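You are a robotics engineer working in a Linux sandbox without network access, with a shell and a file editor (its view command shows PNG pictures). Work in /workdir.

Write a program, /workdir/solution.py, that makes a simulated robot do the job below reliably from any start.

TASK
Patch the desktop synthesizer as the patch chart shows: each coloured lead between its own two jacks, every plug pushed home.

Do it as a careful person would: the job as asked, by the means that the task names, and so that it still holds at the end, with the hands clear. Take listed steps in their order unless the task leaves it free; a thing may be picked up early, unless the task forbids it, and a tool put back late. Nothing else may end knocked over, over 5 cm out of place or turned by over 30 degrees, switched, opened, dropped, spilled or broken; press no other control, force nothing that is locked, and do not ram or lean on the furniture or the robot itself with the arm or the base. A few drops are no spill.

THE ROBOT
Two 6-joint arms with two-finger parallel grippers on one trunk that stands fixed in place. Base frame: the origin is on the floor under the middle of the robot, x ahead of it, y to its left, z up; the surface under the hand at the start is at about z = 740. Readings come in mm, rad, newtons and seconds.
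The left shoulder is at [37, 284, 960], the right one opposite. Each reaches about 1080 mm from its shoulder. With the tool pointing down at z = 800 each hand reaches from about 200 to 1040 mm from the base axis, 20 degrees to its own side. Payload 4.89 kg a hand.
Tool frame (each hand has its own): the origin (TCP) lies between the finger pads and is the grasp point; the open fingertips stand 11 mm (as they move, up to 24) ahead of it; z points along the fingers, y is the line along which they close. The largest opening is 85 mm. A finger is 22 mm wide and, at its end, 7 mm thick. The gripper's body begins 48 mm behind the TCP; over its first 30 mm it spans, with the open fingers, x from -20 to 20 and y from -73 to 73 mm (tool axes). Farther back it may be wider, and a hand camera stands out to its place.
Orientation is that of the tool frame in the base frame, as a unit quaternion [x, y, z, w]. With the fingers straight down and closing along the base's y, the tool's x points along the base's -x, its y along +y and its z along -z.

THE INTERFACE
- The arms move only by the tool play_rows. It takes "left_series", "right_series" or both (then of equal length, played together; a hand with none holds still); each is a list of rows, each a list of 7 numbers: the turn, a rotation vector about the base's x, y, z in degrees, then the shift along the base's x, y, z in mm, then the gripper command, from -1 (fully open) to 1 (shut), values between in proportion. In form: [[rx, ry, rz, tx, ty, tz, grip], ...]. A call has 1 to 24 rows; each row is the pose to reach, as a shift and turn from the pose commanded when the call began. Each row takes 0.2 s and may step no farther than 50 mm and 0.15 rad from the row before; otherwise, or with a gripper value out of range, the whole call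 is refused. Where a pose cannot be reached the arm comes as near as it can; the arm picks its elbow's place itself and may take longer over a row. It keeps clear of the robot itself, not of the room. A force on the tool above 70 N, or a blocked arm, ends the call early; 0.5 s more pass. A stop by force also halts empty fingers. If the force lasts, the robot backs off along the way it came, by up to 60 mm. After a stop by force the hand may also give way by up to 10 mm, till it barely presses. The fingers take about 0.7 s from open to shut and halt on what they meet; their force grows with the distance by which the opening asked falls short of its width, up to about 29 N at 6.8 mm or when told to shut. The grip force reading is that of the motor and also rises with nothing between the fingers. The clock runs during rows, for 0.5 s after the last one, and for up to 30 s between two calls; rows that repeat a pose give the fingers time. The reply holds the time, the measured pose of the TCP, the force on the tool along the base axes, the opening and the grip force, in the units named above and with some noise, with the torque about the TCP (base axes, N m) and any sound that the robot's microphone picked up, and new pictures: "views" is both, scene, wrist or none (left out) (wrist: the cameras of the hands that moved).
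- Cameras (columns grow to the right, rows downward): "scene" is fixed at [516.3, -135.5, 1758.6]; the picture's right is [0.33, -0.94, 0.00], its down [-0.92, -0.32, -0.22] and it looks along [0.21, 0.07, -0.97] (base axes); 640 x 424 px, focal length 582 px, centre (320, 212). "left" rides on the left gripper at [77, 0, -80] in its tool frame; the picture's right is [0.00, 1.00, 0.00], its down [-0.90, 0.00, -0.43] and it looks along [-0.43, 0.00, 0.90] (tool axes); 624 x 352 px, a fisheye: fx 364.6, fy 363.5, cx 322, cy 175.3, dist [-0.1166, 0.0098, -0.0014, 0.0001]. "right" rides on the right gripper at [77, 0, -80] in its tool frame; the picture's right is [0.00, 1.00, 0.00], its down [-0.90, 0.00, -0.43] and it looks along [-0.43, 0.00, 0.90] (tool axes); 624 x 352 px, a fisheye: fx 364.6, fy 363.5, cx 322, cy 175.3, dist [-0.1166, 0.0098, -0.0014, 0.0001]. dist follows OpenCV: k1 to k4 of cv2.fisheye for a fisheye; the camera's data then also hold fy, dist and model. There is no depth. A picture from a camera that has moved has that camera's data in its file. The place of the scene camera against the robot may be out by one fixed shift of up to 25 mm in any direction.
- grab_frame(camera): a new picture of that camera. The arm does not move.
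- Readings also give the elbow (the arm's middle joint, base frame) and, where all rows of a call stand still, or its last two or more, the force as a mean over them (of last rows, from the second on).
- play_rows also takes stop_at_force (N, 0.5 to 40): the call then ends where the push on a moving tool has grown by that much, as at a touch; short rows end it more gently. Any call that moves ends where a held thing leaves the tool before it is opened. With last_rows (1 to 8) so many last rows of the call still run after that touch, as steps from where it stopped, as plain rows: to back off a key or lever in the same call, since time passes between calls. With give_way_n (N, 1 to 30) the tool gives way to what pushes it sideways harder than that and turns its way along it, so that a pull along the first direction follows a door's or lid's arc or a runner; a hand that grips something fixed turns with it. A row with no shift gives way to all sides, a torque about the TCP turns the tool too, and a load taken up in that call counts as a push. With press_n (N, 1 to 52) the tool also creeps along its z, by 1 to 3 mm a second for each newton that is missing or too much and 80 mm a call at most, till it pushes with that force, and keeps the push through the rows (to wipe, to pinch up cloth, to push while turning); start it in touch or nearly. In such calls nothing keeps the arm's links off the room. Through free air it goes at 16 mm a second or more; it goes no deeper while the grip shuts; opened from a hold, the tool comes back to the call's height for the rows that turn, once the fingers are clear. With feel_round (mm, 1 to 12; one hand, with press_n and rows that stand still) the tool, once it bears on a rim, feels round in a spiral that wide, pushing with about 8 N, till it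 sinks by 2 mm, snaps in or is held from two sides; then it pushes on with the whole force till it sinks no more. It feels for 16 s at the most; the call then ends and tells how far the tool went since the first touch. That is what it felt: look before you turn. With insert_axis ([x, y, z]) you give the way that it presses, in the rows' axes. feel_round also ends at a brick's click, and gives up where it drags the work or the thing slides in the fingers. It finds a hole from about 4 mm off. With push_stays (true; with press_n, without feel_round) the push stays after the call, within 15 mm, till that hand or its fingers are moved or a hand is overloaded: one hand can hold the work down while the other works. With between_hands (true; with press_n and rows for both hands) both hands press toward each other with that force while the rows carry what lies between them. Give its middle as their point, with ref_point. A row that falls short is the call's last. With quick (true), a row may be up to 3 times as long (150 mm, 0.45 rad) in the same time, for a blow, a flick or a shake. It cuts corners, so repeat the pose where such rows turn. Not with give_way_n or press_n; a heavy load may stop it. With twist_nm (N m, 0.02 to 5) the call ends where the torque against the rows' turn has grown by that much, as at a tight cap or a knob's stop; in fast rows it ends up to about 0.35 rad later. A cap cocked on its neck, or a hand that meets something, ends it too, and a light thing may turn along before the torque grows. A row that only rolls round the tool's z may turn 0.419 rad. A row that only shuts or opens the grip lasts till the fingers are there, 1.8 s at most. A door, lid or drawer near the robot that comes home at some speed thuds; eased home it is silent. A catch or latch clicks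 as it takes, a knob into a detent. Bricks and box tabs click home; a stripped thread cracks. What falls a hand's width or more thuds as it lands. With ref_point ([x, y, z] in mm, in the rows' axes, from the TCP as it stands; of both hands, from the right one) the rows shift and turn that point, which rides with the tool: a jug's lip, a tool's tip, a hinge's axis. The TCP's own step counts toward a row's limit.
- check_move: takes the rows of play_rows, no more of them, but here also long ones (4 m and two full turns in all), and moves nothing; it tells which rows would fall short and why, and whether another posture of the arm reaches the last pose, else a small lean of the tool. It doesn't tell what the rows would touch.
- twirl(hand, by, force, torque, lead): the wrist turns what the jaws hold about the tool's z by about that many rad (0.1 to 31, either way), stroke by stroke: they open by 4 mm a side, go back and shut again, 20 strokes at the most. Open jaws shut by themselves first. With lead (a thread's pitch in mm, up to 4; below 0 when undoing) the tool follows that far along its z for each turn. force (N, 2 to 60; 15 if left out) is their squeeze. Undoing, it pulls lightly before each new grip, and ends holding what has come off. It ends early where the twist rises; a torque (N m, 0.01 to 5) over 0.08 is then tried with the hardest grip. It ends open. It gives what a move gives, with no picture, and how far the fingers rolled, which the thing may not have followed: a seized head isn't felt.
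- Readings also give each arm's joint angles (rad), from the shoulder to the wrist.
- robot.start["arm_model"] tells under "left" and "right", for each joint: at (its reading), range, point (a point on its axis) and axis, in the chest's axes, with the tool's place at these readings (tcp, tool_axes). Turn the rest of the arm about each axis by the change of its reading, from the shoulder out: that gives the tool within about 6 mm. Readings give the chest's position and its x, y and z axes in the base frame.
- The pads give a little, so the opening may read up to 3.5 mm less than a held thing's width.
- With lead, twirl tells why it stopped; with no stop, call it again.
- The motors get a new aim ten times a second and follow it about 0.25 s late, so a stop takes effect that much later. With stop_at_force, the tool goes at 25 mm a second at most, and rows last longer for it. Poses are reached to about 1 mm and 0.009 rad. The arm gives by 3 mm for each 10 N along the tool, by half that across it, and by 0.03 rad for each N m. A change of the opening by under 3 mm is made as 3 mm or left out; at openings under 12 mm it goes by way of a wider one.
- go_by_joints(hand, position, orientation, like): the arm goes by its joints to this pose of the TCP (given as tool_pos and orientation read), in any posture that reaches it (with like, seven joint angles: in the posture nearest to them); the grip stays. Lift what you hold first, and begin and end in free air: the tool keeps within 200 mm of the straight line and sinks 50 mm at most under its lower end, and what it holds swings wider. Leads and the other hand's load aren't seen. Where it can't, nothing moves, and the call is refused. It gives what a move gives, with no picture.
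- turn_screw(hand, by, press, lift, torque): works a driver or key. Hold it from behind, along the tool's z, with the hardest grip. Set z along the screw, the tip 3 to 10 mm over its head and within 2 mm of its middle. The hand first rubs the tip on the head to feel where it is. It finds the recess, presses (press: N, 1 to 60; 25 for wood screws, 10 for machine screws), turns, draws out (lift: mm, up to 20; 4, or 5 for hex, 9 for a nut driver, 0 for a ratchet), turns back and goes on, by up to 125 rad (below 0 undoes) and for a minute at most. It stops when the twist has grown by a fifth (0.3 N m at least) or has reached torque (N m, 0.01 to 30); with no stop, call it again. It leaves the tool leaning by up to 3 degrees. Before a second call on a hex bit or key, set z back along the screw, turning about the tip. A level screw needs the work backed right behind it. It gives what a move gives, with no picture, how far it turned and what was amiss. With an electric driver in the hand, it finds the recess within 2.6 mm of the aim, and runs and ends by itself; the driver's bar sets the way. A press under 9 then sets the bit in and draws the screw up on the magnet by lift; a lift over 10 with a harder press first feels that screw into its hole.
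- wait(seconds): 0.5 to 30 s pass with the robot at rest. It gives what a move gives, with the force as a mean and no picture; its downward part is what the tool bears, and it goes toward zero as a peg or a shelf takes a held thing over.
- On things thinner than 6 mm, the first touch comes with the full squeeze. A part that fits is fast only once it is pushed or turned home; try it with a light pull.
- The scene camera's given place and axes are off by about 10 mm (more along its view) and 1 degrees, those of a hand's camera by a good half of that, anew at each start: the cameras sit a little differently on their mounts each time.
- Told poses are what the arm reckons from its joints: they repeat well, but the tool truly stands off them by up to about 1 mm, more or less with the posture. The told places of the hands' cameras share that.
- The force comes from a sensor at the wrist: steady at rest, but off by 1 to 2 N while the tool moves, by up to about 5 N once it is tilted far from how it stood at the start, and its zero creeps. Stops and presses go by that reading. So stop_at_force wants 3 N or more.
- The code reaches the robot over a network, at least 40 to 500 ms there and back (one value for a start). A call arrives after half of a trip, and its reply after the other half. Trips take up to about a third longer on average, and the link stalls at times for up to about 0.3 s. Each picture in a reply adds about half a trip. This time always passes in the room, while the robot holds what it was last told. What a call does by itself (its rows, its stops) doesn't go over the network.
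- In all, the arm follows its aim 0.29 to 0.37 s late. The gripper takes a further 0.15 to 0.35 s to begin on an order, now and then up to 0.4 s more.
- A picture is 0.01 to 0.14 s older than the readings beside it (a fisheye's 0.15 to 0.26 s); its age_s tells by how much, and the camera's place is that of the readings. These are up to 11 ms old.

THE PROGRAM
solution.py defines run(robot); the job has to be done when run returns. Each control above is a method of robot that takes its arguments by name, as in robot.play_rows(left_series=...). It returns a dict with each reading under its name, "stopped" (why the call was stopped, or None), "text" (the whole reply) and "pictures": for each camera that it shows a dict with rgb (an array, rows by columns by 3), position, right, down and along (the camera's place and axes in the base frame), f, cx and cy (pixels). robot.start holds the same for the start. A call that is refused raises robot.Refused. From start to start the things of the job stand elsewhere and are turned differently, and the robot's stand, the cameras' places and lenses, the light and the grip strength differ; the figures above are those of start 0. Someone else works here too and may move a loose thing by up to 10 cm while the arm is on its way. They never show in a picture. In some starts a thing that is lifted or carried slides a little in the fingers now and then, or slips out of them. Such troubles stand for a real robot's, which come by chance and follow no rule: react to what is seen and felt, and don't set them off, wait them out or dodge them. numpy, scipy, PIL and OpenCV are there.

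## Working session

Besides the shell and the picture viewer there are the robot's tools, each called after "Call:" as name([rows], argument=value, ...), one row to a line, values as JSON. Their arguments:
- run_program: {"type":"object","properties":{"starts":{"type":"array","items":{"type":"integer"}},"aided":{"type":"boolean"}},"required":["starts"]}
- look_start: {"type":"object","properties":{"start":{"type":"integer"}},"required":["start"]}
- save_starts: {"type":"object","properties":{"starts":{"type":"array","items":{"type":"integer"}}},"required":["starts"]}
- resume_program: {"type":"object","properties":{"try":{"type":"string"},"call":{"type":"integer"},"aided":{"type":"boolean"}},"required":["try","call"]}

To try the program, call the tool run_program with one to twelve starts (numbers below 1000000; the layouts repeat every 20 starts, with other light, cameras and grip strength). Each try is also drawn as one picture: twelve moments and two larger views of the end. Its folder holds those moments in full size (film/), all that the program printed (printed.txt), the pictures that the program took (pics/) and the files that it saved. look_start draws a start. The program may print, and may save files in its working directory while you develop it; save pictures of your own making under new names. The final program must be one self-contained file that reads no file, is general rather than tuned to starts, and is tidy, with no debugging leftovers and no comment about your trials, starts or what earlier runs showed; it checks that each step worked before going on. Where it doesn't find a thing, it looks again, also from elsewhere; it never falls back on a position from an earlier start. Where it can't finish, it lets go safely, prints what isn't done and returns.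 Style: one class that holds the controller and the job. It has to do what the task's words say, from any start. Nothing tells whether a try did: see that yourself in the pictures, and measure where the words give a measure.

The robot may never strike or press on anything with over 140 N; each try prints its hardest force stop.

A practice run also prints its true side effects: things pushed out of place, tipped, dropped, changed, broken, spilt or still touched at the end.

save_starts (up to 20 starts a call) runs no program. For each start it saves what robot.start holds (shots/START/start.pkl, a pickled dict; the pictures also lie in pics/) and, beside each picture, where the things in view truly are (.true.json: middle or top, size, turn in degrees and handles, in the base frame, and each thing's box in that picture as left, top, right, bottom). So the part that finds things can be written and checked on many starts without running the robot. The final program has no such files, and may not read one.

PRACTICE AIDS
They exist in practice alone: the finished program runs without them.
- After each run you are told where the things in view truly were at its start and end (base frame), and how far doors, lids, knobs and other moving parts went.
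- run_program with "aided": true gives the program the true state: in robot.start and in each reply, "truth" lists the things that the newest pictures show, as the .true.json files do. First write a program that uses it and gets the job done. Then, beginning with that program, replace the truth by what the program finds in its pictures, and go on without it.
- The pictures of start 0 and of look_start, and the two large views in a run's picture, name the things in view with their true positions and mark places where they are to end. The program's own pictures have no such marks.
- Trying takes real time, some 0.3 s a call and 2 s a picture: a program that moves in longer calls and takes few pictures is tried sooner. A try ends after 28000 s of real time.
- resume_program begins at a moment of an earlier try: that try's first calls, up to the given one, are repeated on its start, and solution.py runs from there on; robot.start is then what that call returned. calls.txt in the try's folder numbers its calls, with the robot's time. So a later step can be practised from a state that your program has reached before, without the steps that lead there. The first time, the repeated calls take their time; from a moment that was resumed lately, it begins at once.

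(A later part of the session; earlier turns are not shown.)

View /workdir/tmp/m186.png

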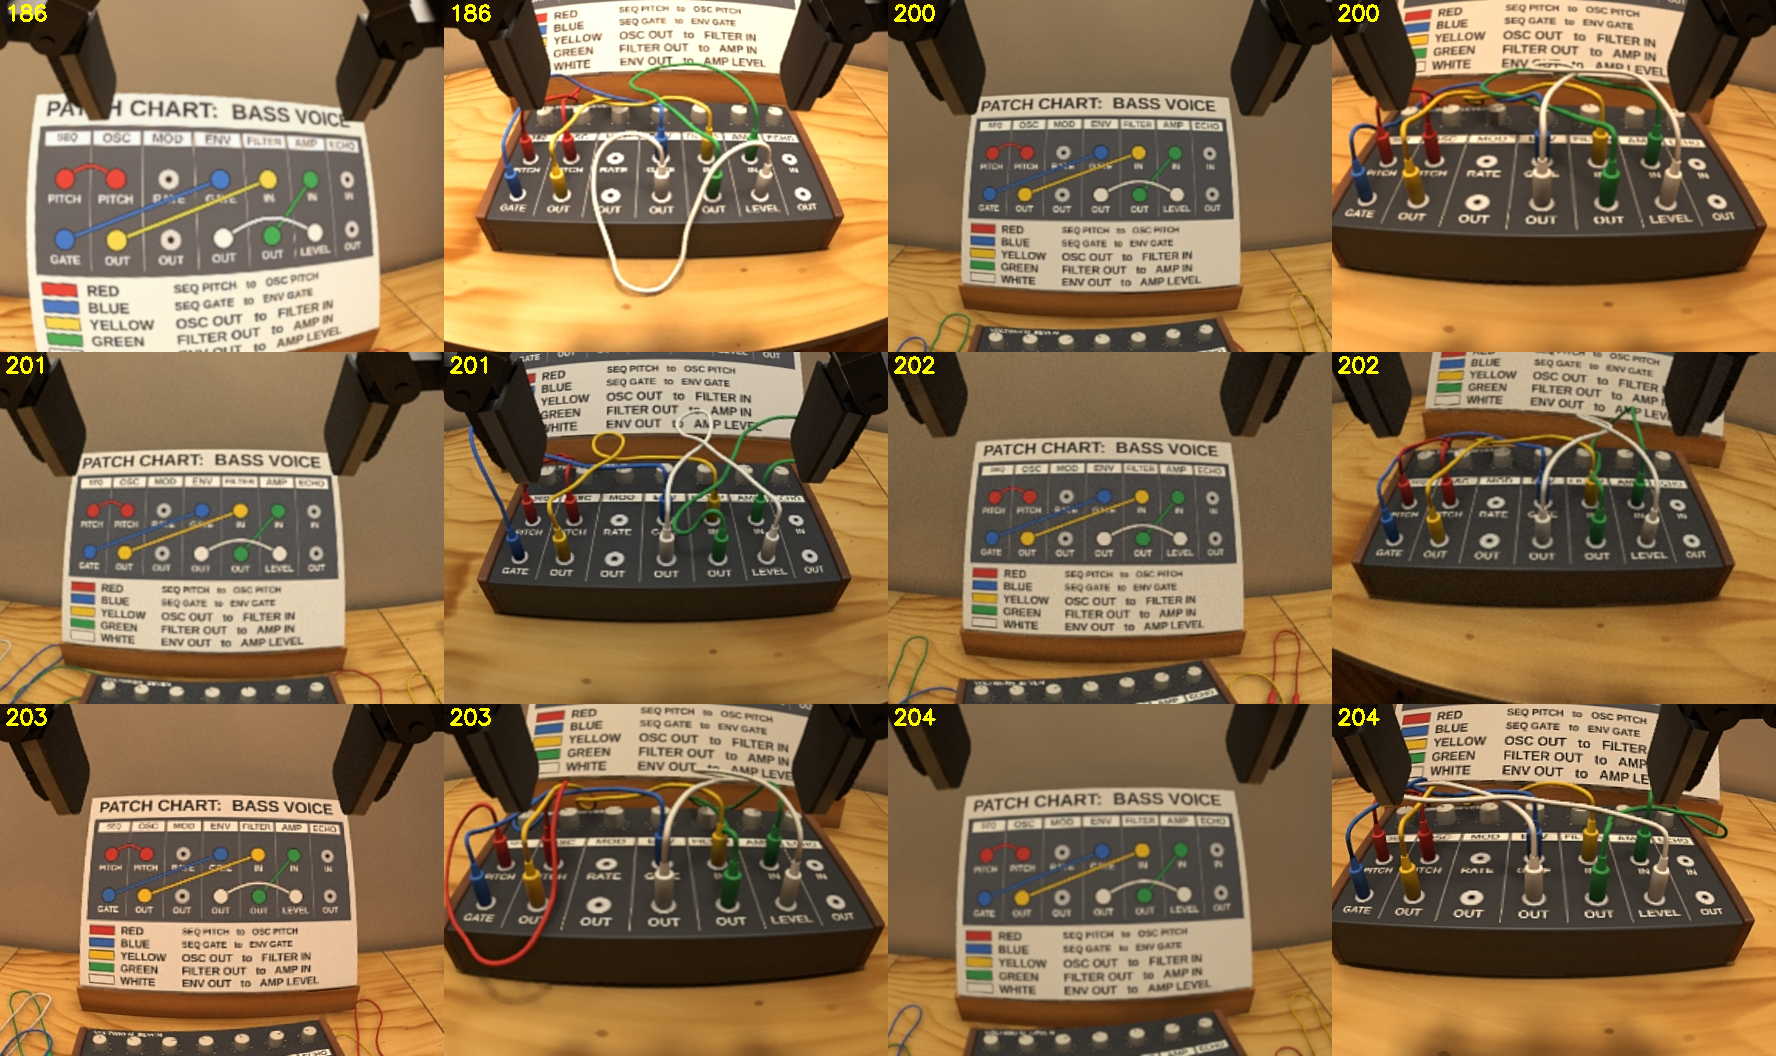

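View /workdir/tmp/m205.png

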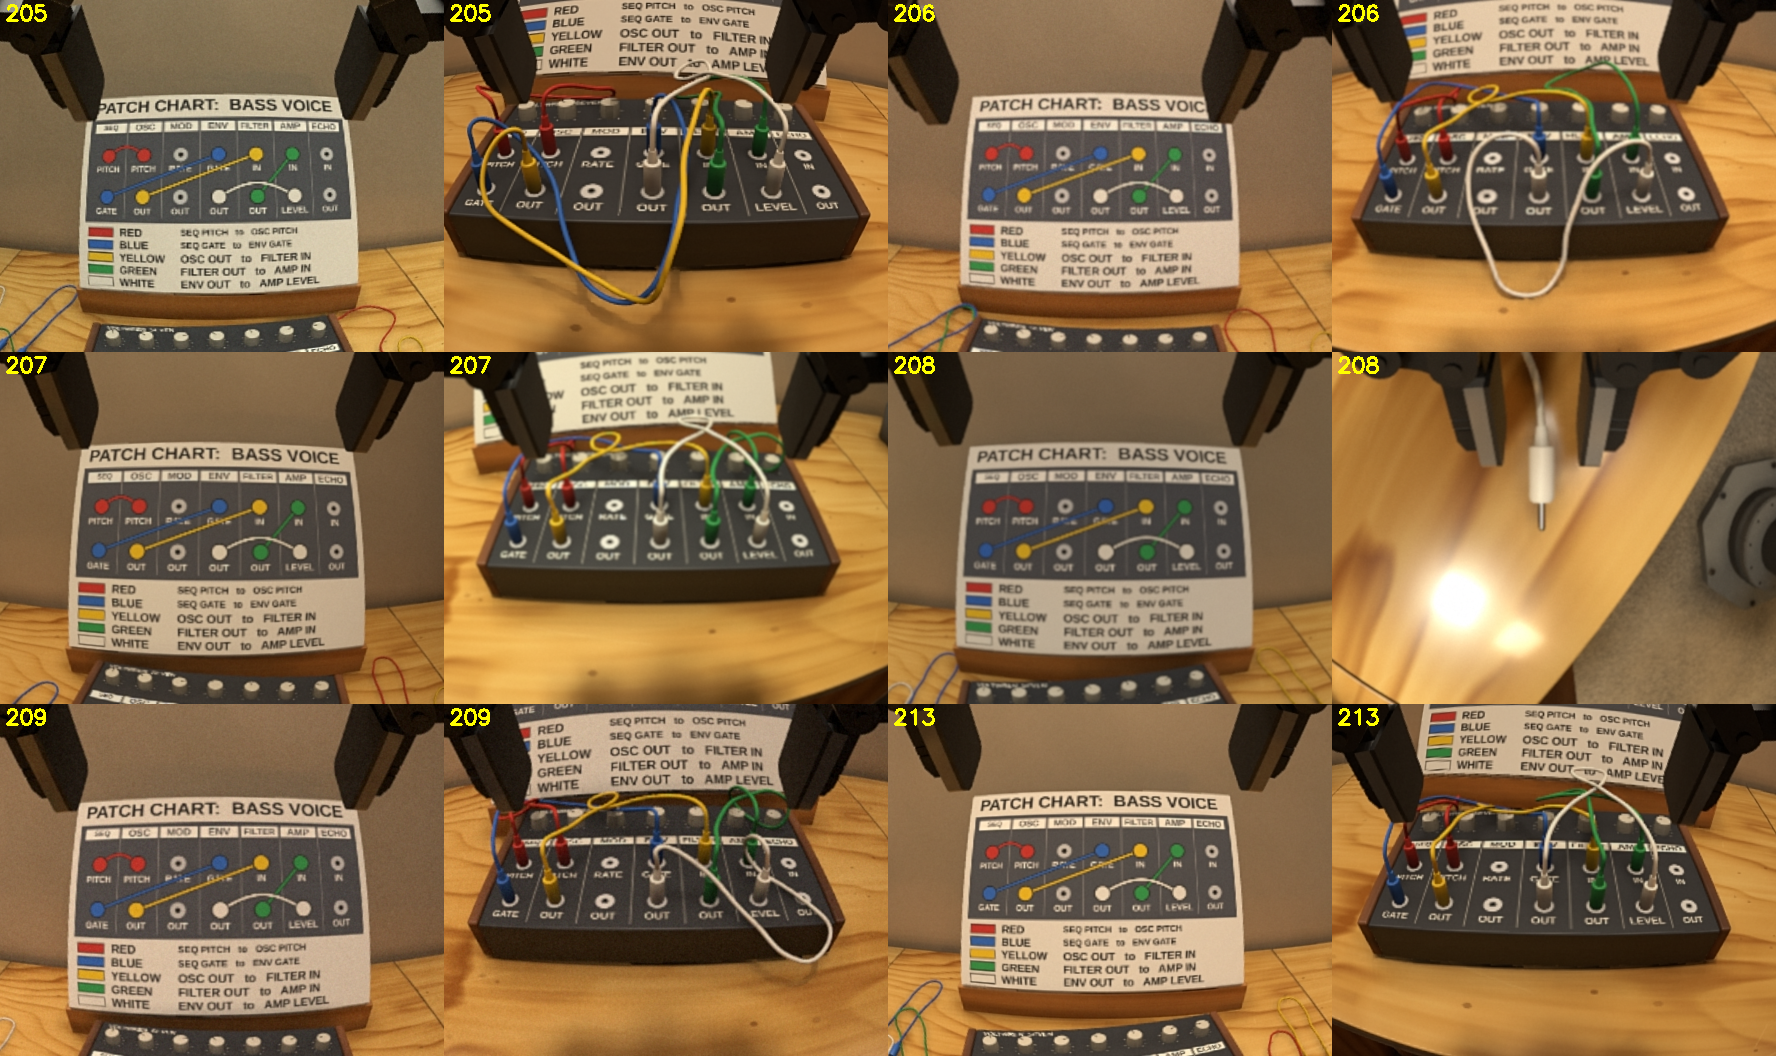

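```bash
cd /workdir && cat t31.py && ls runs | tail -15 && ls runs/*044*208* | head -30
```

```text
import cv2,numpy as np,glob,sys,json
run=sys.argv[1]; starts=sys.argv[2:]
rows=[]
for s in starts:
    P=sorted(p for p in glob.glob(f'runs/{run}_start{s}/pics/*.png') if not p.split('/')[-1].startswith('000'))
    # chart view: the one whose camera looks most nearly level, early on
    early=P[:8]; ch=max(early,key=lambda p:json.load(open(p[:-4]+'.json'))['along'][2])
    ims=[]
    for p in (ch,P[-2]):
        im=cv2.imread(p)[::-1,::-1].copy() if json.load(open(p[:-4]+'.json'))['right'][1]>0 else cv2.imread(p)
        im=im[:,90:-90].copy(); cv2.putText(im,s,(5,20),0,0.7,(0,255,255),2); ims.append(im)
    rows.append(np.hstack(ims))
rows+=[rows[0]*0]*(len(rows)%2)
cv2.imwrite('tmp/m%s.png'%starts[0],np.vstack([np.hstack(rows[i:i+2]) for i in range(0,len(rows),2)]))
041_start186
042_start186
043_start186
044_start186
044_start200
044_start201
044_start202
044_start203
044_start204
044_start205
044_start206
044_start207
044_start208
044_start209
044_start213
calls.txt
film
film.png
pics
printed.txt
solution.py
```

View /workdir/runs/044_start208/film.png

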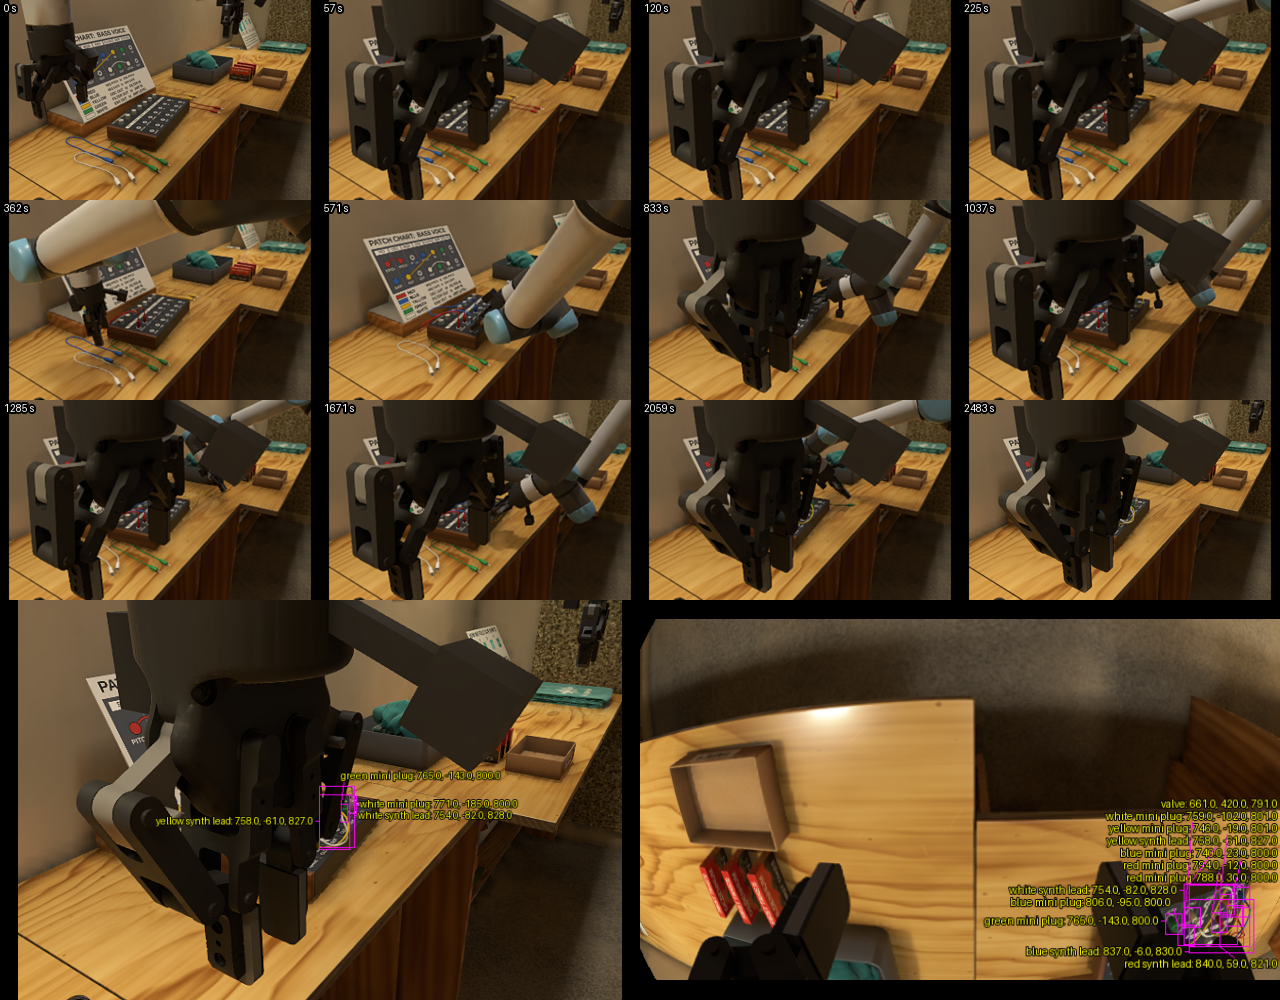

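```bash
cd /workdir && cat runs/044_start208/printed.txt; ls runs/044_start208/pics | grep png | tr '\n' ' '; wc -l runs/044_start208/calls.txt; wc -l solution.py
```

```text
Trouble: a move fell short (stopped in row 20 (right hand): the force on the tool changed by as much as was asked; the commanded pose now lies on the row's line, as far along as the tool got).
Trouble: the plug gives way in the fingers.
Trouble: the plug gives way in the fingers.
Trouble: the fingers met something beside the white plug.
Not done: not both plugs are home in yellow.
000_left.png 000_right.png 000_scene.png 002_left.png 004_left.png 005_left.png 007_left.png 008_left.png 011_right.png 013_right.png 014_right.png 016_right.png 017_right.png 019_right.png 020_right.png 024_left.png 025_left.png 027_left.png 030_right.png 031_right.png 032_right.png 034_right.png 036_right.png 037_right.png 059_right.png 090_right.png 091_right.png 092_right.png 093_right.png 095_right.png 096_right.png 1012_right.png 1013_right.png 1014_right.png 1015_right.png 109_right.png 110_right.png 111_right.png 113_right.png 114_right.png 115_right.png 128_right.png 155_left.png 156_left.png 157_left.png 158_left.png 160_left.png 162_left.png 182_left.png 207_left.png 209_left.png 210_left.png 211_left.png 212_left.png 213_left.png 214_left.png 217_left.png 227_left.png 253_right.png 254_right.png 255_right.png 256_right.png 258_right.png 259_right.png 267_right.png 408_left.png 411_right.png 412_right.png 413_right.png 414_right.png 415_right.png 416_right.png 417_right.png 433_right.png 474_left.png 477_right.png 478_right.png 479_right.png 480_right.png 481_right.png 482_right.png 502_right.png 549_left.png 552_right.png 553_right.png 554_right.png 555_right.png 556_right.png 557_right.png 573_right.png 651_right.png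 652_right.png 653_right.png 654_right.png 655_right.png 656_right.png 669_right.png 804_left.png 805_left.png 806_left.png 807_left.png 808_left.png 810_left.png 830_left.png 856_right.png 857_right.png 858_right.png 859_right.png 860_right.png 861_right.png 873_right.png 901_left.png 902_left.png 903_left.png 904_left.png 906_left.png 907_left.png 908_left.png 910_left.png 916_left.png 917_left.png 918_left.png 919_left.png 920_left.png 921_left.png 923_left.png 941_left.png 968_left.png 969_left.png 970_left.png 971_left.png 972_left.png 974_left.png 984_left.png 948 runs/044_start208/calls.txt
1633 solution.py
```

```bash
cd /workdir && cat t32.py; python3 t32.py runs/044_start208 1012 1013 1014 1015; sed -n 250,420p runs/044_start208/calls.txt | cut -c1-200
```

```text
import cv2,numpy as np,sys,glob
ims=[]
for n in sys.argv[1:]:
    if '_' in n: d='runs/'+n; continue
    im=cv2.imread(glob.glob(f'{d}/pics/{int(n):03d}_*.png')[0]); cv2.putText(im,d[-3:]+':'+n,(5,20),0,0.6,(0,255,255),2); ims.append(im[:352,:624])
ims+=[ims[0]*0]*(-len(ims)%3)
cv2.imwrite('tmp/a.png',np.vstack([np.hstack(ims[i:i+3]) for i in range(0,len(ims),3)]))
250 679.0 s play_rows
251 680.6 s play_rows
252 681.8 s play_rows
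253 683.0 s play_rows
254 684.7 s play_rows
255 685.9 s play_rows
256 688.0 s play_rows
257 689.8 s play_rows
258 693.0 s play_rows
259 698.6 s play_rows
260 704.2 s play_rows
261 709.9 s play_rows
262 715.1 s play_rows
263 716.1 s play_rows
264 717.9 s play_rows
265 719.3 s play_rows
266 720.8 s play_rows
267 722.2 s play_rows
268 723.8 s play_rows
269 725.0 s play_rows
270 727.0 s play_rows
271 728.3 s play_rows
272 730.3 s play_rows
273 732.9 s play_rows
274 734.5 s play_rows
275 735.6 s play_rows
276 737.2 s play_rows
277 738.4 s play_rows
278 739.7 s play_rows
279 741.3 s play_rows
280 742.5 s play_rows
281 744.6 s play_rows
282 746.4 s play_rows
283 749.6 s play_rows
284 755.2 s play_rows
285 760.9 s play_rows
286 766.5 s play_rows
287 771.3 s play_rows
288 772.3 s play_rows
289 774.2 s play_rows
290 775.6 s play_rows
291 777.0 s play_rows
292 778.5 s play_rows
293 779.9 s play_rows
294 781.3 s play_rows
295 782.9 s play_rows
296 784.5 s play_rows
297 785.9 s play_rows
298 787.3 s play_rows
299 788.7 s play_rows
300 790.2 s play_rows
301 791.4 s play_rows
302 793.7 s play_rows
303 794.8 s play_rows
304 796.8 s play_rows
305 799.4 s play_rows
306 801.0 s play_rows
307 802.0 s play_rows
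308 803.7 s play_rows
309 804.9 s play_rows
310 806.1 s play_rows
311 807.7 s play_rows
312 809.1 s play_rows
313 811.1 s play_rows
314 813.1 s play_rows
315 816.4 s play_rows
316 822.0 s play_rows
317 827.6 s play_rows
318 833.2 s play_rows
319 837.7 s play_rows
320 838.7 s play_rows
321 840.5 s play_rows
322 841.9 s play_rows
323 843.3 s play_rows
324 844.8 s play_rows
325 846.4 s play_rows
326 847.8 s play_rows
327 849.0 s play_rows
328 851.0 s play_rows
329 852.3 s play_rows
330 854.3 s play_rows
331 856.9 s play_rows
332 858.6 s play_rows
333 859.6 s play_rows
334 861.2 s play_rows
335 862.4 s play_rows
336 863.7 s play_rows
337 865.3 s play_rows
338 866.5 s play_rows
339 868.5 s play_rows
340 870.4 s play_rows
341 873.6 s play_rows
342 879.2 s play_rows
343 884.8 s play_rows
344 890.5 s play_rows
345 895.2 s play_rows
346 901.5 s play_rows
347 908.1 s play_rows
348 914.2 s play_rows
349 917.9 s play_rows
350 918.9 s play_rows
351 920.5 s play_rows
352 922.5 s play_rows
353 924.0 s play_rows
354 925.6 s play_rows
355 928.0 s play_rows
356 930.5 s play_rows
357 935.0 s play_rows
358 937.9 s play_rows
359 940.7 s play_rows
360 943.5 s play_rows
361 945.9 s play_rows
362 948.9 s play_rows
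363 954.7 s play_rows
364 958.4 s play_rows
365 961.2 s play_rows
366 965.1 s play_rows
367 966.8 s play_rows
368 968.6 s play_rows
369 970.8 s play_rows
370 972.9 s play_rows
371 984.2 s play_rows
372 992.2 s play_rows
373 996.6 s play_rows
374 997.6 s play_rows
375 1000.4 s play_rows
376 1003.6 s play_rows
377 1005.7 s play_rows
378 1008.7 s play_rows
379 1016.5 s play_rows
380 1022.0 s play_rows
381 1024.2 s play_rows
382 1025.9 s play_rows
383 1027.8 s play_rows
384 1028.8 s play_rows
385 1030.4 s play_rows
386 1031.6 s play_rows
387 1032.9 s play_rows
388 1034.5 s play_rows
389 1035.9 s play_rows
390 1037.1 s play_rows
391 1038.9 s play_rows
392 1040.2 s play_rows
393 1041.2 s play_rows
394 1043.0 s play_rows
395 1044.2 s play_rows
396 1045.3 s play_rows
397 1047.1 s play_rows
398 1048.3 s play_rows
399 1049.5 s play_rows
400 1051.4 s play_rows
401 1052.6 s play_rows
402 1053.8 s play_rows
403 1055.6 s play_rows
404 1056.8 s play_rows
405 1058.0 s play_rows
406 1059.9 s play_rows
407 1061.1 s play_rows
408 1062.9 s play_rows
409 1069.7 s play_rows
410 1076.5 s play_rows
411 1083.2 s play_rows
412 1085.0 s play_rows
413 1086.0 s play_rows
414 1087.7 s play_rows
415 1090.5 s play_rows
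416 1092.0 s play_rows
417 1093.6 s play_rows
418 1096.4 s play_rows
419 1098.8 s play_rows
420 1103.4 s play_rowsTraceback (most recent call last):
  File "/workdir/t32.py", line 5, in <module>
    im=cv2.imread(glob.glob(f'{d}/pics/{int(n):03d}_*.png')[0]); cv2.putText(im,d[-3:]+':'+n,(5,20),0,0.6,(0,255,255),2); ims.append(im[:352,:624])
                  ~~~~~~~~~~~~~~~~~~~~~~~~~~~~~~~~~~~~~~~~~^^^
IndexError: list index out of range
```

```bash
cd /workdir && grep -n "def " solution.py
```

```text
42:def unit(v):
47:def length(v):
51:def turn(axes, *degrees):
57:def from_rotvec(v):
61:def rotvec(matrix):
65:def ramp(value, zero, one):
69:def circle(count):
74:def sphere(count):
80:def plane_points(origin, axes, half_x, half_y, step):
87:def box(origin, axes, low, high):
92:def box_distance(boxes, points):
103:def hand_shape(opening):
119:def arm_posture(shoulder, side, tcp, axes):
133:def gaze(eye, target, yaw):
142:def hold_on_plug(slant, depth, back=2.0):
153:def tool_pose(hold, shoulder, pin, side):
160:def pin_pose(site, depth, offset=(0, 0)):
167:def make_view(picture):
177:def remounted(view, mount):
183:def project(view, points):
192:def sample(image, pixels, outside=0):
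199:def peaks(response, points, window, least):
212:def disc(radius):
218:def jack_points(synth):
222:def wall_distance(synth, points):
227:def loop_distance(plugs, points):
234:def find_rings(view, points, step, least):
246:def find_synth(view, around, reach):
275:def jack_sightings(view, synth, within=17, least=0.82):
286:def follow_synth(view, synth, index, pixels):
288:    def moved(x):
291:    def misfit(x):
297:def calibrate(views, synth):
306:        def misfit(x):
318:def finger_offset(view, tcp, axes):
329:def colour_cast(views, synth):
339:def shades(view):
347:def likeness(view, colour):
363:def paleness(view):
376:def open_desk(view, colour):
384:def chart_frame(chart):
388:def read_chart(view, synth):
393:    def contrast(chart, shifts=np.zeros((1, 3))):
419:def plug_at(shoulder, pin, **more):
423:def credit(plugs):
428:def outline_match(sights, shoulders, pins, step):
447:def overlap(seen, expected, weight):
452:def fit_outline(sights, pose, steps, prior):
454:    def misfit(x):
459:    def slopes(x):
467:def fit_plug(sights, shoulder, pin, floor):
471:    def free(x):
475:    def flat(x):
488:def orient_plug(sights, middle, floor):
500:def cable_offset(sights, plug):
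508:def thick_spots(sights, around, reach, allowed):
533:    def __init__(self, robot):
558:    def pose(self, hand):
562:    def force(self, hand):
565:    def send(self, series, **options):
581:    def play(self, hand, poses, rest=0, picture=False, rows=24, **options):
590:    def glide(self, hand, goal, step=20, **options):
598:    def shift(self, hand, by, step=20, **options):
601:    def set_fingers(self, hand, opening):
607:    def room(self):
623:    def standing_plugs(self, height=BODY + BOOT, jacks=None):
627:    def arches(self):
633:    def margins(self, hand, poses, opening, boxes, hold=None):
646:    def within_reach(self, hand, pose):
652:    def route(self, hand, goal, over, back):
666:    def spare(self, hand, poses):
676:    def clear_part(self, hand, line):
681:    def gates(self, hand, pose):
692:    def rise(self, hand, force):
698:    def withdraw(self, hand):
713:    def plan_route(self, hand, goal):
730:    def travel(self, hand, goal, step=45, **options):
749:    def park(self, hand):
757:    def take_over(self, hand):
763:    def view(self, hand, distance):
782:    def look(self, hand, target, distance, direction, yaw=0):
803:    def sight(self, view, colour):
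814:    def jack_field(self):
817:    def locate_synth(self):
829:    def look_at_synth(self, hand):
842:    def calibrate_camera(self, hand):
857:    def study_chart(self, hand):
868:    def floor_under(self, point):
871:    def seated(self, colour):
874:    def open_space(self, points):
879:    def is_loose_plug(self, plug):
883:    def loose_plugs(self, views, colour, around, reach):
902:    def nearer_hand(self, point):
905:    def beside_synth(self, hand):
908:    def overview(self, target):
917:    def search(self, colour):
933:    def examine(self, hand, colour, plug):
938:        def look_from(side, along=0.0):
941:        def fitted(views):
964:    def grasp_pose(self, grasp, plug):
968:    def plan_grasp(self, hand, plug, slants, liked, opening=NARROW):
994:    def slants_for(self, hand, jack, slants=SLANTS_TO_PLUG):
998:    def choose_grasp(self, hands, plug, jack):
1012:    def narrowed(self, grasp, colour, plug):
1019:    def last_look(self, grasp, colour, plug, views):
1029:    def take(self, grasp, colour, plug, views):
1062:    def spread_fingers(self, hand):
1068:    def grips_something(self, hand):
1071:    def grips_plug(self, hand):
1074:    def let_go(self, hand):
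1083:    def takeable(self, middles, jack, boxes):
1100:    def from_edge(self, points):
1104:    def bare_share(self, colour, points, half, taken, off_edge=0.0):
1116:    def rank_places(self, colour, near, jack, half, taken):
1123:        def nearness(others, within):
1145:    def free_place(self, hand, colour, near, jack, half, carry):
1165:    def lay_down(self, hand, colour, near):
1167:        def carry(place):
1178:    def put_back(self, hand):
1185:    def hanging_pose(self, hand, point, facing):
1190:    def lay_out(self, hand, colour, far_end, jack):
1192:        def clear(place):
1196:        def carry(place):
1212:    def pull_clear(self, hand, colour, far_end):
1219:    def arrange(self, hand, colour, plug, others, jack):
1229:    def swing_behind(self, hand, plug, jack):
1241:    def draw_out(self, hand, plug, plugs):
1255:    def free_from_foot(self, colour):
1275:    def move_synth(self, by, end):
1291:        def move(together=0.0, squeeze=0.0, rows=2):
1309:    def plan_insertion(self, hand, jack, hold):
1326:    def register(self, view, jack):
1335:        def misfit(x):
1341:    def approach(self, hand, colour, jack):
1359:    def press(self, site, goal, offset=(0, 0)):
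1366:    def feel_panel(self, site):
1378:    def sweep(self, site, heading):
1394:    def find_hole(self, site):
1410:    def push(self, site, rim):
1430:    def regrip(self, site, depth):
1439:    def insert(self, hand, colour, jack):
1469:    def next_jack(self, colour, plug, besides=None):
1476:    def dragged(self, plug, jack):
1482:    def pick(self, colour, plugs):
1484:        def cost(option):
1501:    def unplug(self, colour):
1518:    def advance(self, colour):
1551:    def recover(self, colour):
1565:    def inspect(self):
1574:    def survey(self):
1590:    def order(self):
1592:        def blocked(order):
1598:    def attempt(self, step, *arguments):
1607:    def unfinished(self):
1610:    def work(self):
1632:def run(robot):
```

```bash
cd /workdir && python3 t32.py 044_start208 1012 1013 1014 1015 267 408 433 474 502 549 573 669; sed -n 1305,1633p solution.py
```

```text
        self.look_at_synth("right")

    # Plugging in

    def plan_insertion(self, hand, jack, hold):
        """The best yaw of the hand for pushing a held plug into a jack, or None.

        The hand shouldn't stand right over a seated plug: it would fold that one's cable down onto the jack.
        """
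        yaws, mouths = self.synth[3] + np.arange(-100, 101, 10), jack_points(self.synth)
        home, above = ([tool_pose(hold, mouths[jack] + height * UP, -UP, turn("z", yaw)[:, 1]) for yaw in yaws]
                       for height in (0, 45))
        joints, _, rest = self.margins(hand, home, NARROW, self.room() + self.standing_plugs())
        joints = np.minimum(joints, self.margins(hand, above, NARROW, self.room())[0])
        cables = self.margins(hand, home, NARROW, self.standing_plugs(80))[2]
        others = (mouths[sorted(self.plugged)] - mouths[jack]) @ turn("z", yaws)
        over = np.max(ramp(abs(others[..., 1]), 40, 10) * ramp(abs(others[..., 0] + 45), 60, 30), axis=1, initial=0)
        cost = 0.1 * abs(yaws - self.synth[3]) - 0.4 * np.minimum(cables, 10) - 0.1 * np.minimum(joints, 25) + 15 * over
        cost[(joints < 0) | (rest < -1)] = np.inf
        return yaws[cost.argmin()] if np.isfinite(cost.min()) else None

    def register(self, view, jack):
        """Where a jack is, by the rings that a close view shows."""
        index, pixels = jack_sightings(view, self.synth, 10, 0.75)
        mouths = jack_points(self.synth)
        near = length(mouths[index] - mouths[jack]) < 100
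        index, pixels = index[near], pixels[near]
        if len(index) == 0:
            raise RuntimeError("the jacks aren't where they were")

        def misfit(x):
            return np.concatenate([(project(view, mouths[index] + x) - pixels).ravel(), x * [0.2, 0.2, 0.5]])

        fit = least_squares(misfit, np.zeros(3), loss="soft_l1", f_scale=0.5)
        return mouths[jack] + fit.x

    def approach(self, hand, colour, jack):
        """Bring the held plug above a jack; gives the site: the jack's mouth, the hand's heading and its idle force."""
        hold = self.hold[hand]
        yaw = self.plan_insertion(hand, jack, hold)
        if yaw is None:
            raise RuntimeError(f"the {hand} hand can't bring the {colour} plug to its jack")
        site = SimpleNamespace(hand=hand, hold=hold, axes=turn("z", yaw), mouth=jack_points(self.synth)[jack])
        steep = hold_on_plug(max(np.degrees(np.arcsin(hold.pin[2])), 39), 5)
        above = tool_pose(steep, site.mouth + (PIN + 32) * UP, -UP, site.axes[:, 1])
        self.travel(hand, above, 30, rest=2, picture=True)
        view = self.view(hand, 150)
        hold.shoulder[1] = finger_offset(view, *self.pose(hand))
        site.mouth = self.register(view, jack)
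        self.glide(hand, pin_pose(site, -14), 10, rest=2)
        site.unloaded = self.force(hand)
        site.mouth += (self.aim[hand][0] - self.pose(hand)[0]) * LEVEL
        return site

    def press(self, site, goal, offset=(0, 0)):
        """Aim the pin's tip at a depth; tells the depth reached, the force, and whether the plug snapped in."""
        heard = self.glide(site.hand, pin_pose(site, goal, offset), 4, rest=2)
        tcp, axes = self.pose(site.hand)
        tip = tcp + axes @ (site.hold.shoulder + PIN * site.hold.pin)
        return site.mouth[2] - tip[2], self.force(site.hand) - site.unloaded, "snap" in heard

    def feel_panel(self, site):
        """Learn how far the pin stands out of the fingers by touching the panel on both sides of the hole."""
        if not self.grips_plug(site.hand) or self.press(site, -4)[1][2] > 3:
            return False
        depths = []
        for offset in ((0, -4.5), (0, 4.5)):
            self.glide(site.hand, pin_pose(site, -4, offset), 5)
            depths.append(self.press(site, 4, offset)[0])
            self.glide(site.hand, pin_pose(site, -4, offset), 5)
        site.hold.shoulder -= max(depths) * site.hold.pin
        return True

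    def sweep(self, site, heading):
        """Lift the pin off all cables, set it down beside the jack, and stroke over the panel to push them away."""
        hand, boxes = site.hand, self.room() + self.standing_plugs()
        rays = []
        for way in circle(6) @ turn("z", heading).T:
            ray = [pin_pose(site, -1, by * way[:2]) for by in range(0, 46, 5)]
            spare = np.array(self.margins(hand, ray, 2 * PLUG_RADIUS, boxes))
            rays.append(ray[:np.cumprod(np.all(spare >= np.minimum(spare[:, :1], 3) - 1, 0)).sum()])
        first = max(rays, key=lambda ray: min(len(ray), 7))
        tcp, axes = first[-1]
        self.shift(hand, 60 * UP, 10)
        self.glide(hand, (tcp + 60 * UP, axes), 10)
        self.glide(hand, (tcp, axes), 5, stop_at_force=8)
        strokes = [pose for ray in rays if ray is not first for pose in ray + ray[::-1]]
        self.play(hand, first[::-1] + strokes, stop_at_force=8)

    def find_hole(self, site):
        """Peck round the jack till the pin sinks in; gives the depth at which the panel was last felt, or None."""
        rim = 0
        for offset in PECKS:
            self.glide(site.hand, pin_pose(site, rim - 3, offset), 4)
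            depth = self.press(site, rim + 7, offset)[0]
            if depth > rim + 3:
                site.mouth += site.axes[:, :2] @ offset
                return rim
            rim = depth
            self.glide(site.hand, pin_pose(site, rim - 3, offset), 6)
            if rim > 3.5:
                self.shift(site.hand, 40 * UP, 8)
                raise RuntimeError("the plug gives way in the fingers")
        return None

    def push(self, site, rim):
        """Press on by stages, giving way to the side; tells the depth reached and whether the plug is home.

        Under a hard push the plug slides in the fingers: then the depth counts only after a leap through the catch.
        """
        depth = rim
        for goal in rim + np.array([7.5, 11, 14.5, 20.5, 23, 25.5, 28, 30.5]):
            for _ in range(3):
                before = depth
                depth, force, snapped = self.press(site, goal)
                if snapped:
                    depth, force, _ = self.press(site, goal)
                    return depth, depth > PIN - 0.8 and (force[2] < 15.5 or depth - before > 3.3)
                if length(force[:2]) < 1.2:
                    break
                site.mouth += np.clip(force * LEVEL / 2.5, -1.5, 1.5)
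            if force[2] > 13 and not 5.5 < depth - rim < 11.3:
                break
        return depth, False

    def regrip(self, site, depth):
        """Let the plug straighten in its hole, and take it again with the fingertips well behind its shoulder."""
        self.glide(site.hand, pin_pose(site, depth), 6)
        self.set_fingers(site.hand, LOOSE)
        ahead = (site.hold.shoulder - [FINGER_HALF, 0, FINGER_TIP]) @ site.hold.pin
        site.hold.shoulder += (3.5 - ahead) * site.hold.pin
        self.glide(site.hand, pin_pose(site, depth), 4)
        self.set_fingers(site.hand, SHUT)

    def insert(self, hand, colour, jack):
        """Push the held plug home. Where it stops short, as on a cable, pull it out, sweep round the jack and retry."""
        site = self.approach(hand, colour, jack)
        for heading in SWEEPS:
            if not self.feel_panel(site):
                break
            if heading:
                self.sweep(site, heading)
            rim = self.find_hole(site)
            if rim is None and not heading:
                self.glide(hand, pin_pose(site, -12), 4)
                continue
            if rim is None:
                break
            depth, home = self.push(site, rim)
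            if depth < rim + 5.5:
                break
            if home or heading == SWEEPS[-1]:
                depth = self.press(site, depth + 13)[0]
                self.glide(hand, pin_pose(site, depth + 1), 6, rest=1)
                self.plugged.add(jack)
                self.proud[jack] = not home
                return self.let_go(hand)
            self.regrip(site, depth)
            self.glide(hand, pin_pose(site, -12), 4, rest=2)
        self.shift(hand, 40 * UP, 8)
        raise RuntimeError(f"the {colour} plug didn't go into its jack")

    # The job

    def next_jack(self, colour, plug, besides=None):
        """Of a lead's free jacks, the one that lies least past the panel's middle, else in the far row, else nearer."""
        side, mouths = SIDE[self.nearer_hand(plug.middle)], jack_points(self.synth)
        free = [jack for jack in self.patch[colour] if jack not in self.plugged and jack != besides]
        return min(free, key=lambda jack: (max(-side * JACK_AT[jack, 1], 0), JACKS[jack][1],
                                           length(mouths[jack] - plug.middle)))

    def dragged(self, plug, jack):
        """Where a plug will lie once the lead's other end has been taken to the jack."""
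        mouth = jack_points(self.synth)[jack]
        away = (plug.middle - mouth) * LEVEL
        return plug_at(plug.shoulder - max(length(away) - TETHER, 0) * unit(away), plug.pin)

    def pick(self, colour, plugs):
        """The loose plug that is best to take, as seen closely, with its grasp and the views; None if none can be."""
        def cost(option):
            plug, grasp = option
            blocked = any(length(plug.middle - spot) < 6 for spot in self.blocked[colour][-1:])
            return grasp.cost - 30 * plug.score + 15 * blocked if grasp else np.inf

        jack = self.next_jack(colour, plugs[0])
        for plug, grasp in sorted([(plug, self.choose_grasp(HANDS, plug, jack)) for plug in plugs], key=cost):
            hand = grasp.hand if grasp else self.nearer_hand(plug.middle)
            plug, views = self.examine(hand, colour, plug)
            grasp, other = (self.choose_grasp([which], plug, jack) for which in (hand, OTHER[hand]))
            if other and (not grasp or other.direct > grasp.direct):
                plug, views = self.examine(other.hand, colour, plug)
                grasp = self.choose_grasp([other.hand], plug, jack)
            if grasp:
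                return plug, self.narrowed(grasp, colour, plug), views
        return None

    def unplug(self, colour):
        """Pull a lead's seated plug out again, from above, to get at its other end; gives the hand and the jack."""
        jack = self.seated(colour)[0]
        plug = plug_at(jack_points(self.synth)[jack], -UP)
        self.plugged.remove(jack)
        try:
            slants = {hand: self.slants_for(hand, jack, range(40, 71, 10)) for hand in HANDS}
            grasps = [self.plan_grasp(hand, plug, slants[hand], 50) for hand in HANDS if slants[hand]]
            grasp = min(filter(None, grasps), key=lambda grasp: grasp.cost, default=None)
            if not grasp:
                raise RuntimeError(f"neither {colour} plug can be grasped")
            self.take(grasp, colour, plug, [])
        finally:
            if not any(self.hold.values()):
                self.plugged.add(jack)
        return grasp.hand, jack

    def advance(self, colour):
        """Take the next step with a lead: free it, move one of its plugs to a better place, or seat one."""
        self.desk_views = []
        self.anchor = next((jack_points(self.synth)[jack] + (BODY + BOOT) * UP for jack in self.seated(colour)), None)
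        plugs = self.search(colour)
        if self.free_from_foot(colour):
            return
        stuck = self.seated(colour) and self.failures % 4 == 3
        picked = self.pick(colour, plugs) if plugs and not stuck else None
        if picked:
            plug, grasp, views = picked
            hand, jack = grasp.hand, self.next_jack(colour, plug)
            others = [other for other in plugs if length(other.middle - plug.middle) > 11][-1:]
            self.taken_from = plug
            self.take(grasp, colour, plug, views)
            if not grasp.direct:
                self.lay_down(hand, colour, plug)
                self.lying[colour] += others
                return
            self.lying[colour] = [self.dragged(other, jack) for other in others]
            if self.seated(colour):
                self.swing_behind(hand, plug, jack)
            else:
                self.arrange(hand, colour, plug, others, jack)
        elif self.seated(colour):
            self.taken_from = plug_at(self.beside_synth(self.nearer_hand(self.anchor)), -UP)
            hand, jack = self.unplug(colour)
            self.anchor = None
            self.lay_out(hand, colour, self.pull_clear(hand, colour, (plugs + [self.taken_from])[0]), jack)
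        else:
            raise RuntimeError(f"no {colour} plug can be {'grasped' if plugs else 'found'}")
        self.insert(hand, colour, jack)

    def recover(self, colour):
        """After a failed step: lay down what a hand still holds, get clear, and make sure of the synthesizer."""
        for hand in HANDS:
            if self.hold[hand] is not None and self.grips_something(hand):
                if not self.attempt(self.lay_down, hand, colour, self.taken_from) and self.hold[hand] is not None:
                    self.attempt(self.put_back, hand)
            self.hold[hand] = None
            if self.opening[hand] == SHUT:
                self.set_fingers(hand, NARROW)
            self.withdraw(hand)
            if self.pose(hand)[0][2] < self.synth[2] + 60:
                self.shift(hand, 50 * UP, 15)
        self.look_at_synth(self.nearer_hand(self.synth[:3] * [1, -1, 1]))

    def inspect(self):
        """Look into the jacks from three sides, and forget every plug whose jack is seen bare."""
        hand = "left" if self.synth[1] > 0 else "right"
        self.attempt(self.look_at_synth, hand)
        axes = turn("z", self.synth[3])
        views = [self.look(hand, self.jack_field(), 260, axes @ [-0.7, y, 0.65], self.synth[3]) for y in (-0.5, 0, 0.5)]
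        bare = np.concatenate([jack_sightings(view, self.synth, 4, 0.78)[0] for view in views])
        self.plugged -= {jack for jack in self.plugged if np.sum(bare == jack) >= 2}

    def survey(self):
        """Find the synthesizer, read the chart and see where the leads lie."""
        self.synth = self.locate_synth()
        for hand in HANDS:
            self.calibrate_camera(hand)
            if self.chart is None:
                self.study_chart(hand)
        if self.chart is None:
            raise RuntimeError("the chart couldn't be read")
        self.first_place = self.synth[:3]
        for place in map(self.beside_synth, HANDS[::-1]):
            views = self.overview(place)
            for colour in COLOURS:
                plugs = self.loose_plugs(views, colour, place, (230, 260))
                self.lying[colour] = max(self.lying[colour], plugs, key=credit)

    def order(self):
        """The order of the leads in which the fewest plugs come to stand before a jack that is still to be filled."""
        def blocked(order):
            return sum(JACKS[front] == (JACKS[behind][0], 1) for first, later in combinations(order, 2)
                       for front, behind in product(self.patch[first], self.patch[later]))

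        return min(permutations(COLOURS), key=blocked)

    def attempt(self, step, *arguments):
        """Run a step and tell whether it worked."""
        try:
            step(*arguments)
        except Exception as trouble:
            print(f"Trouble: {trouble}.")
            return False
        return True

    def unfinished(self):
        return [colour for colour in COLOURS if not self.patch or len(self.seated(colour)) < 2]

    def work(self):
        """The whole job: survey, patch lead by lead, inspect, and go over what is missing again."""
        if self.attempt(self.survey) or self.attempt(self.survey):
            for colour in COLOURS:
                if not self.attempt(self.free_from_foot, colour):
                    self.attempt(self.recover, colour)
            for _ in range(3):
                for colour, _ in product(self.order(), range(8)):
                    if colour in self.unfinished():
                        self.failures = 0 if self.attempt(self.advance, colour) else self.failures + 1
                        if self.failures:
                            self.attempt(self.recover, colour)
                self.attempt(self.inspect)
                if not self.unfinished():
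                    break
            for hand in HANDS:
                self.attempt(self.park, hand)
        left = [colour for colour in COLOURS
                if colour in self.unfinished() or any(self.proud.get(jack) for jack in self.patch[colour])]
        print(f"Not done: not both plugs are home in {', '.join(left)}." if left else "All leads are patched.")


def run(robot):
    Patcher(robot).work()
```

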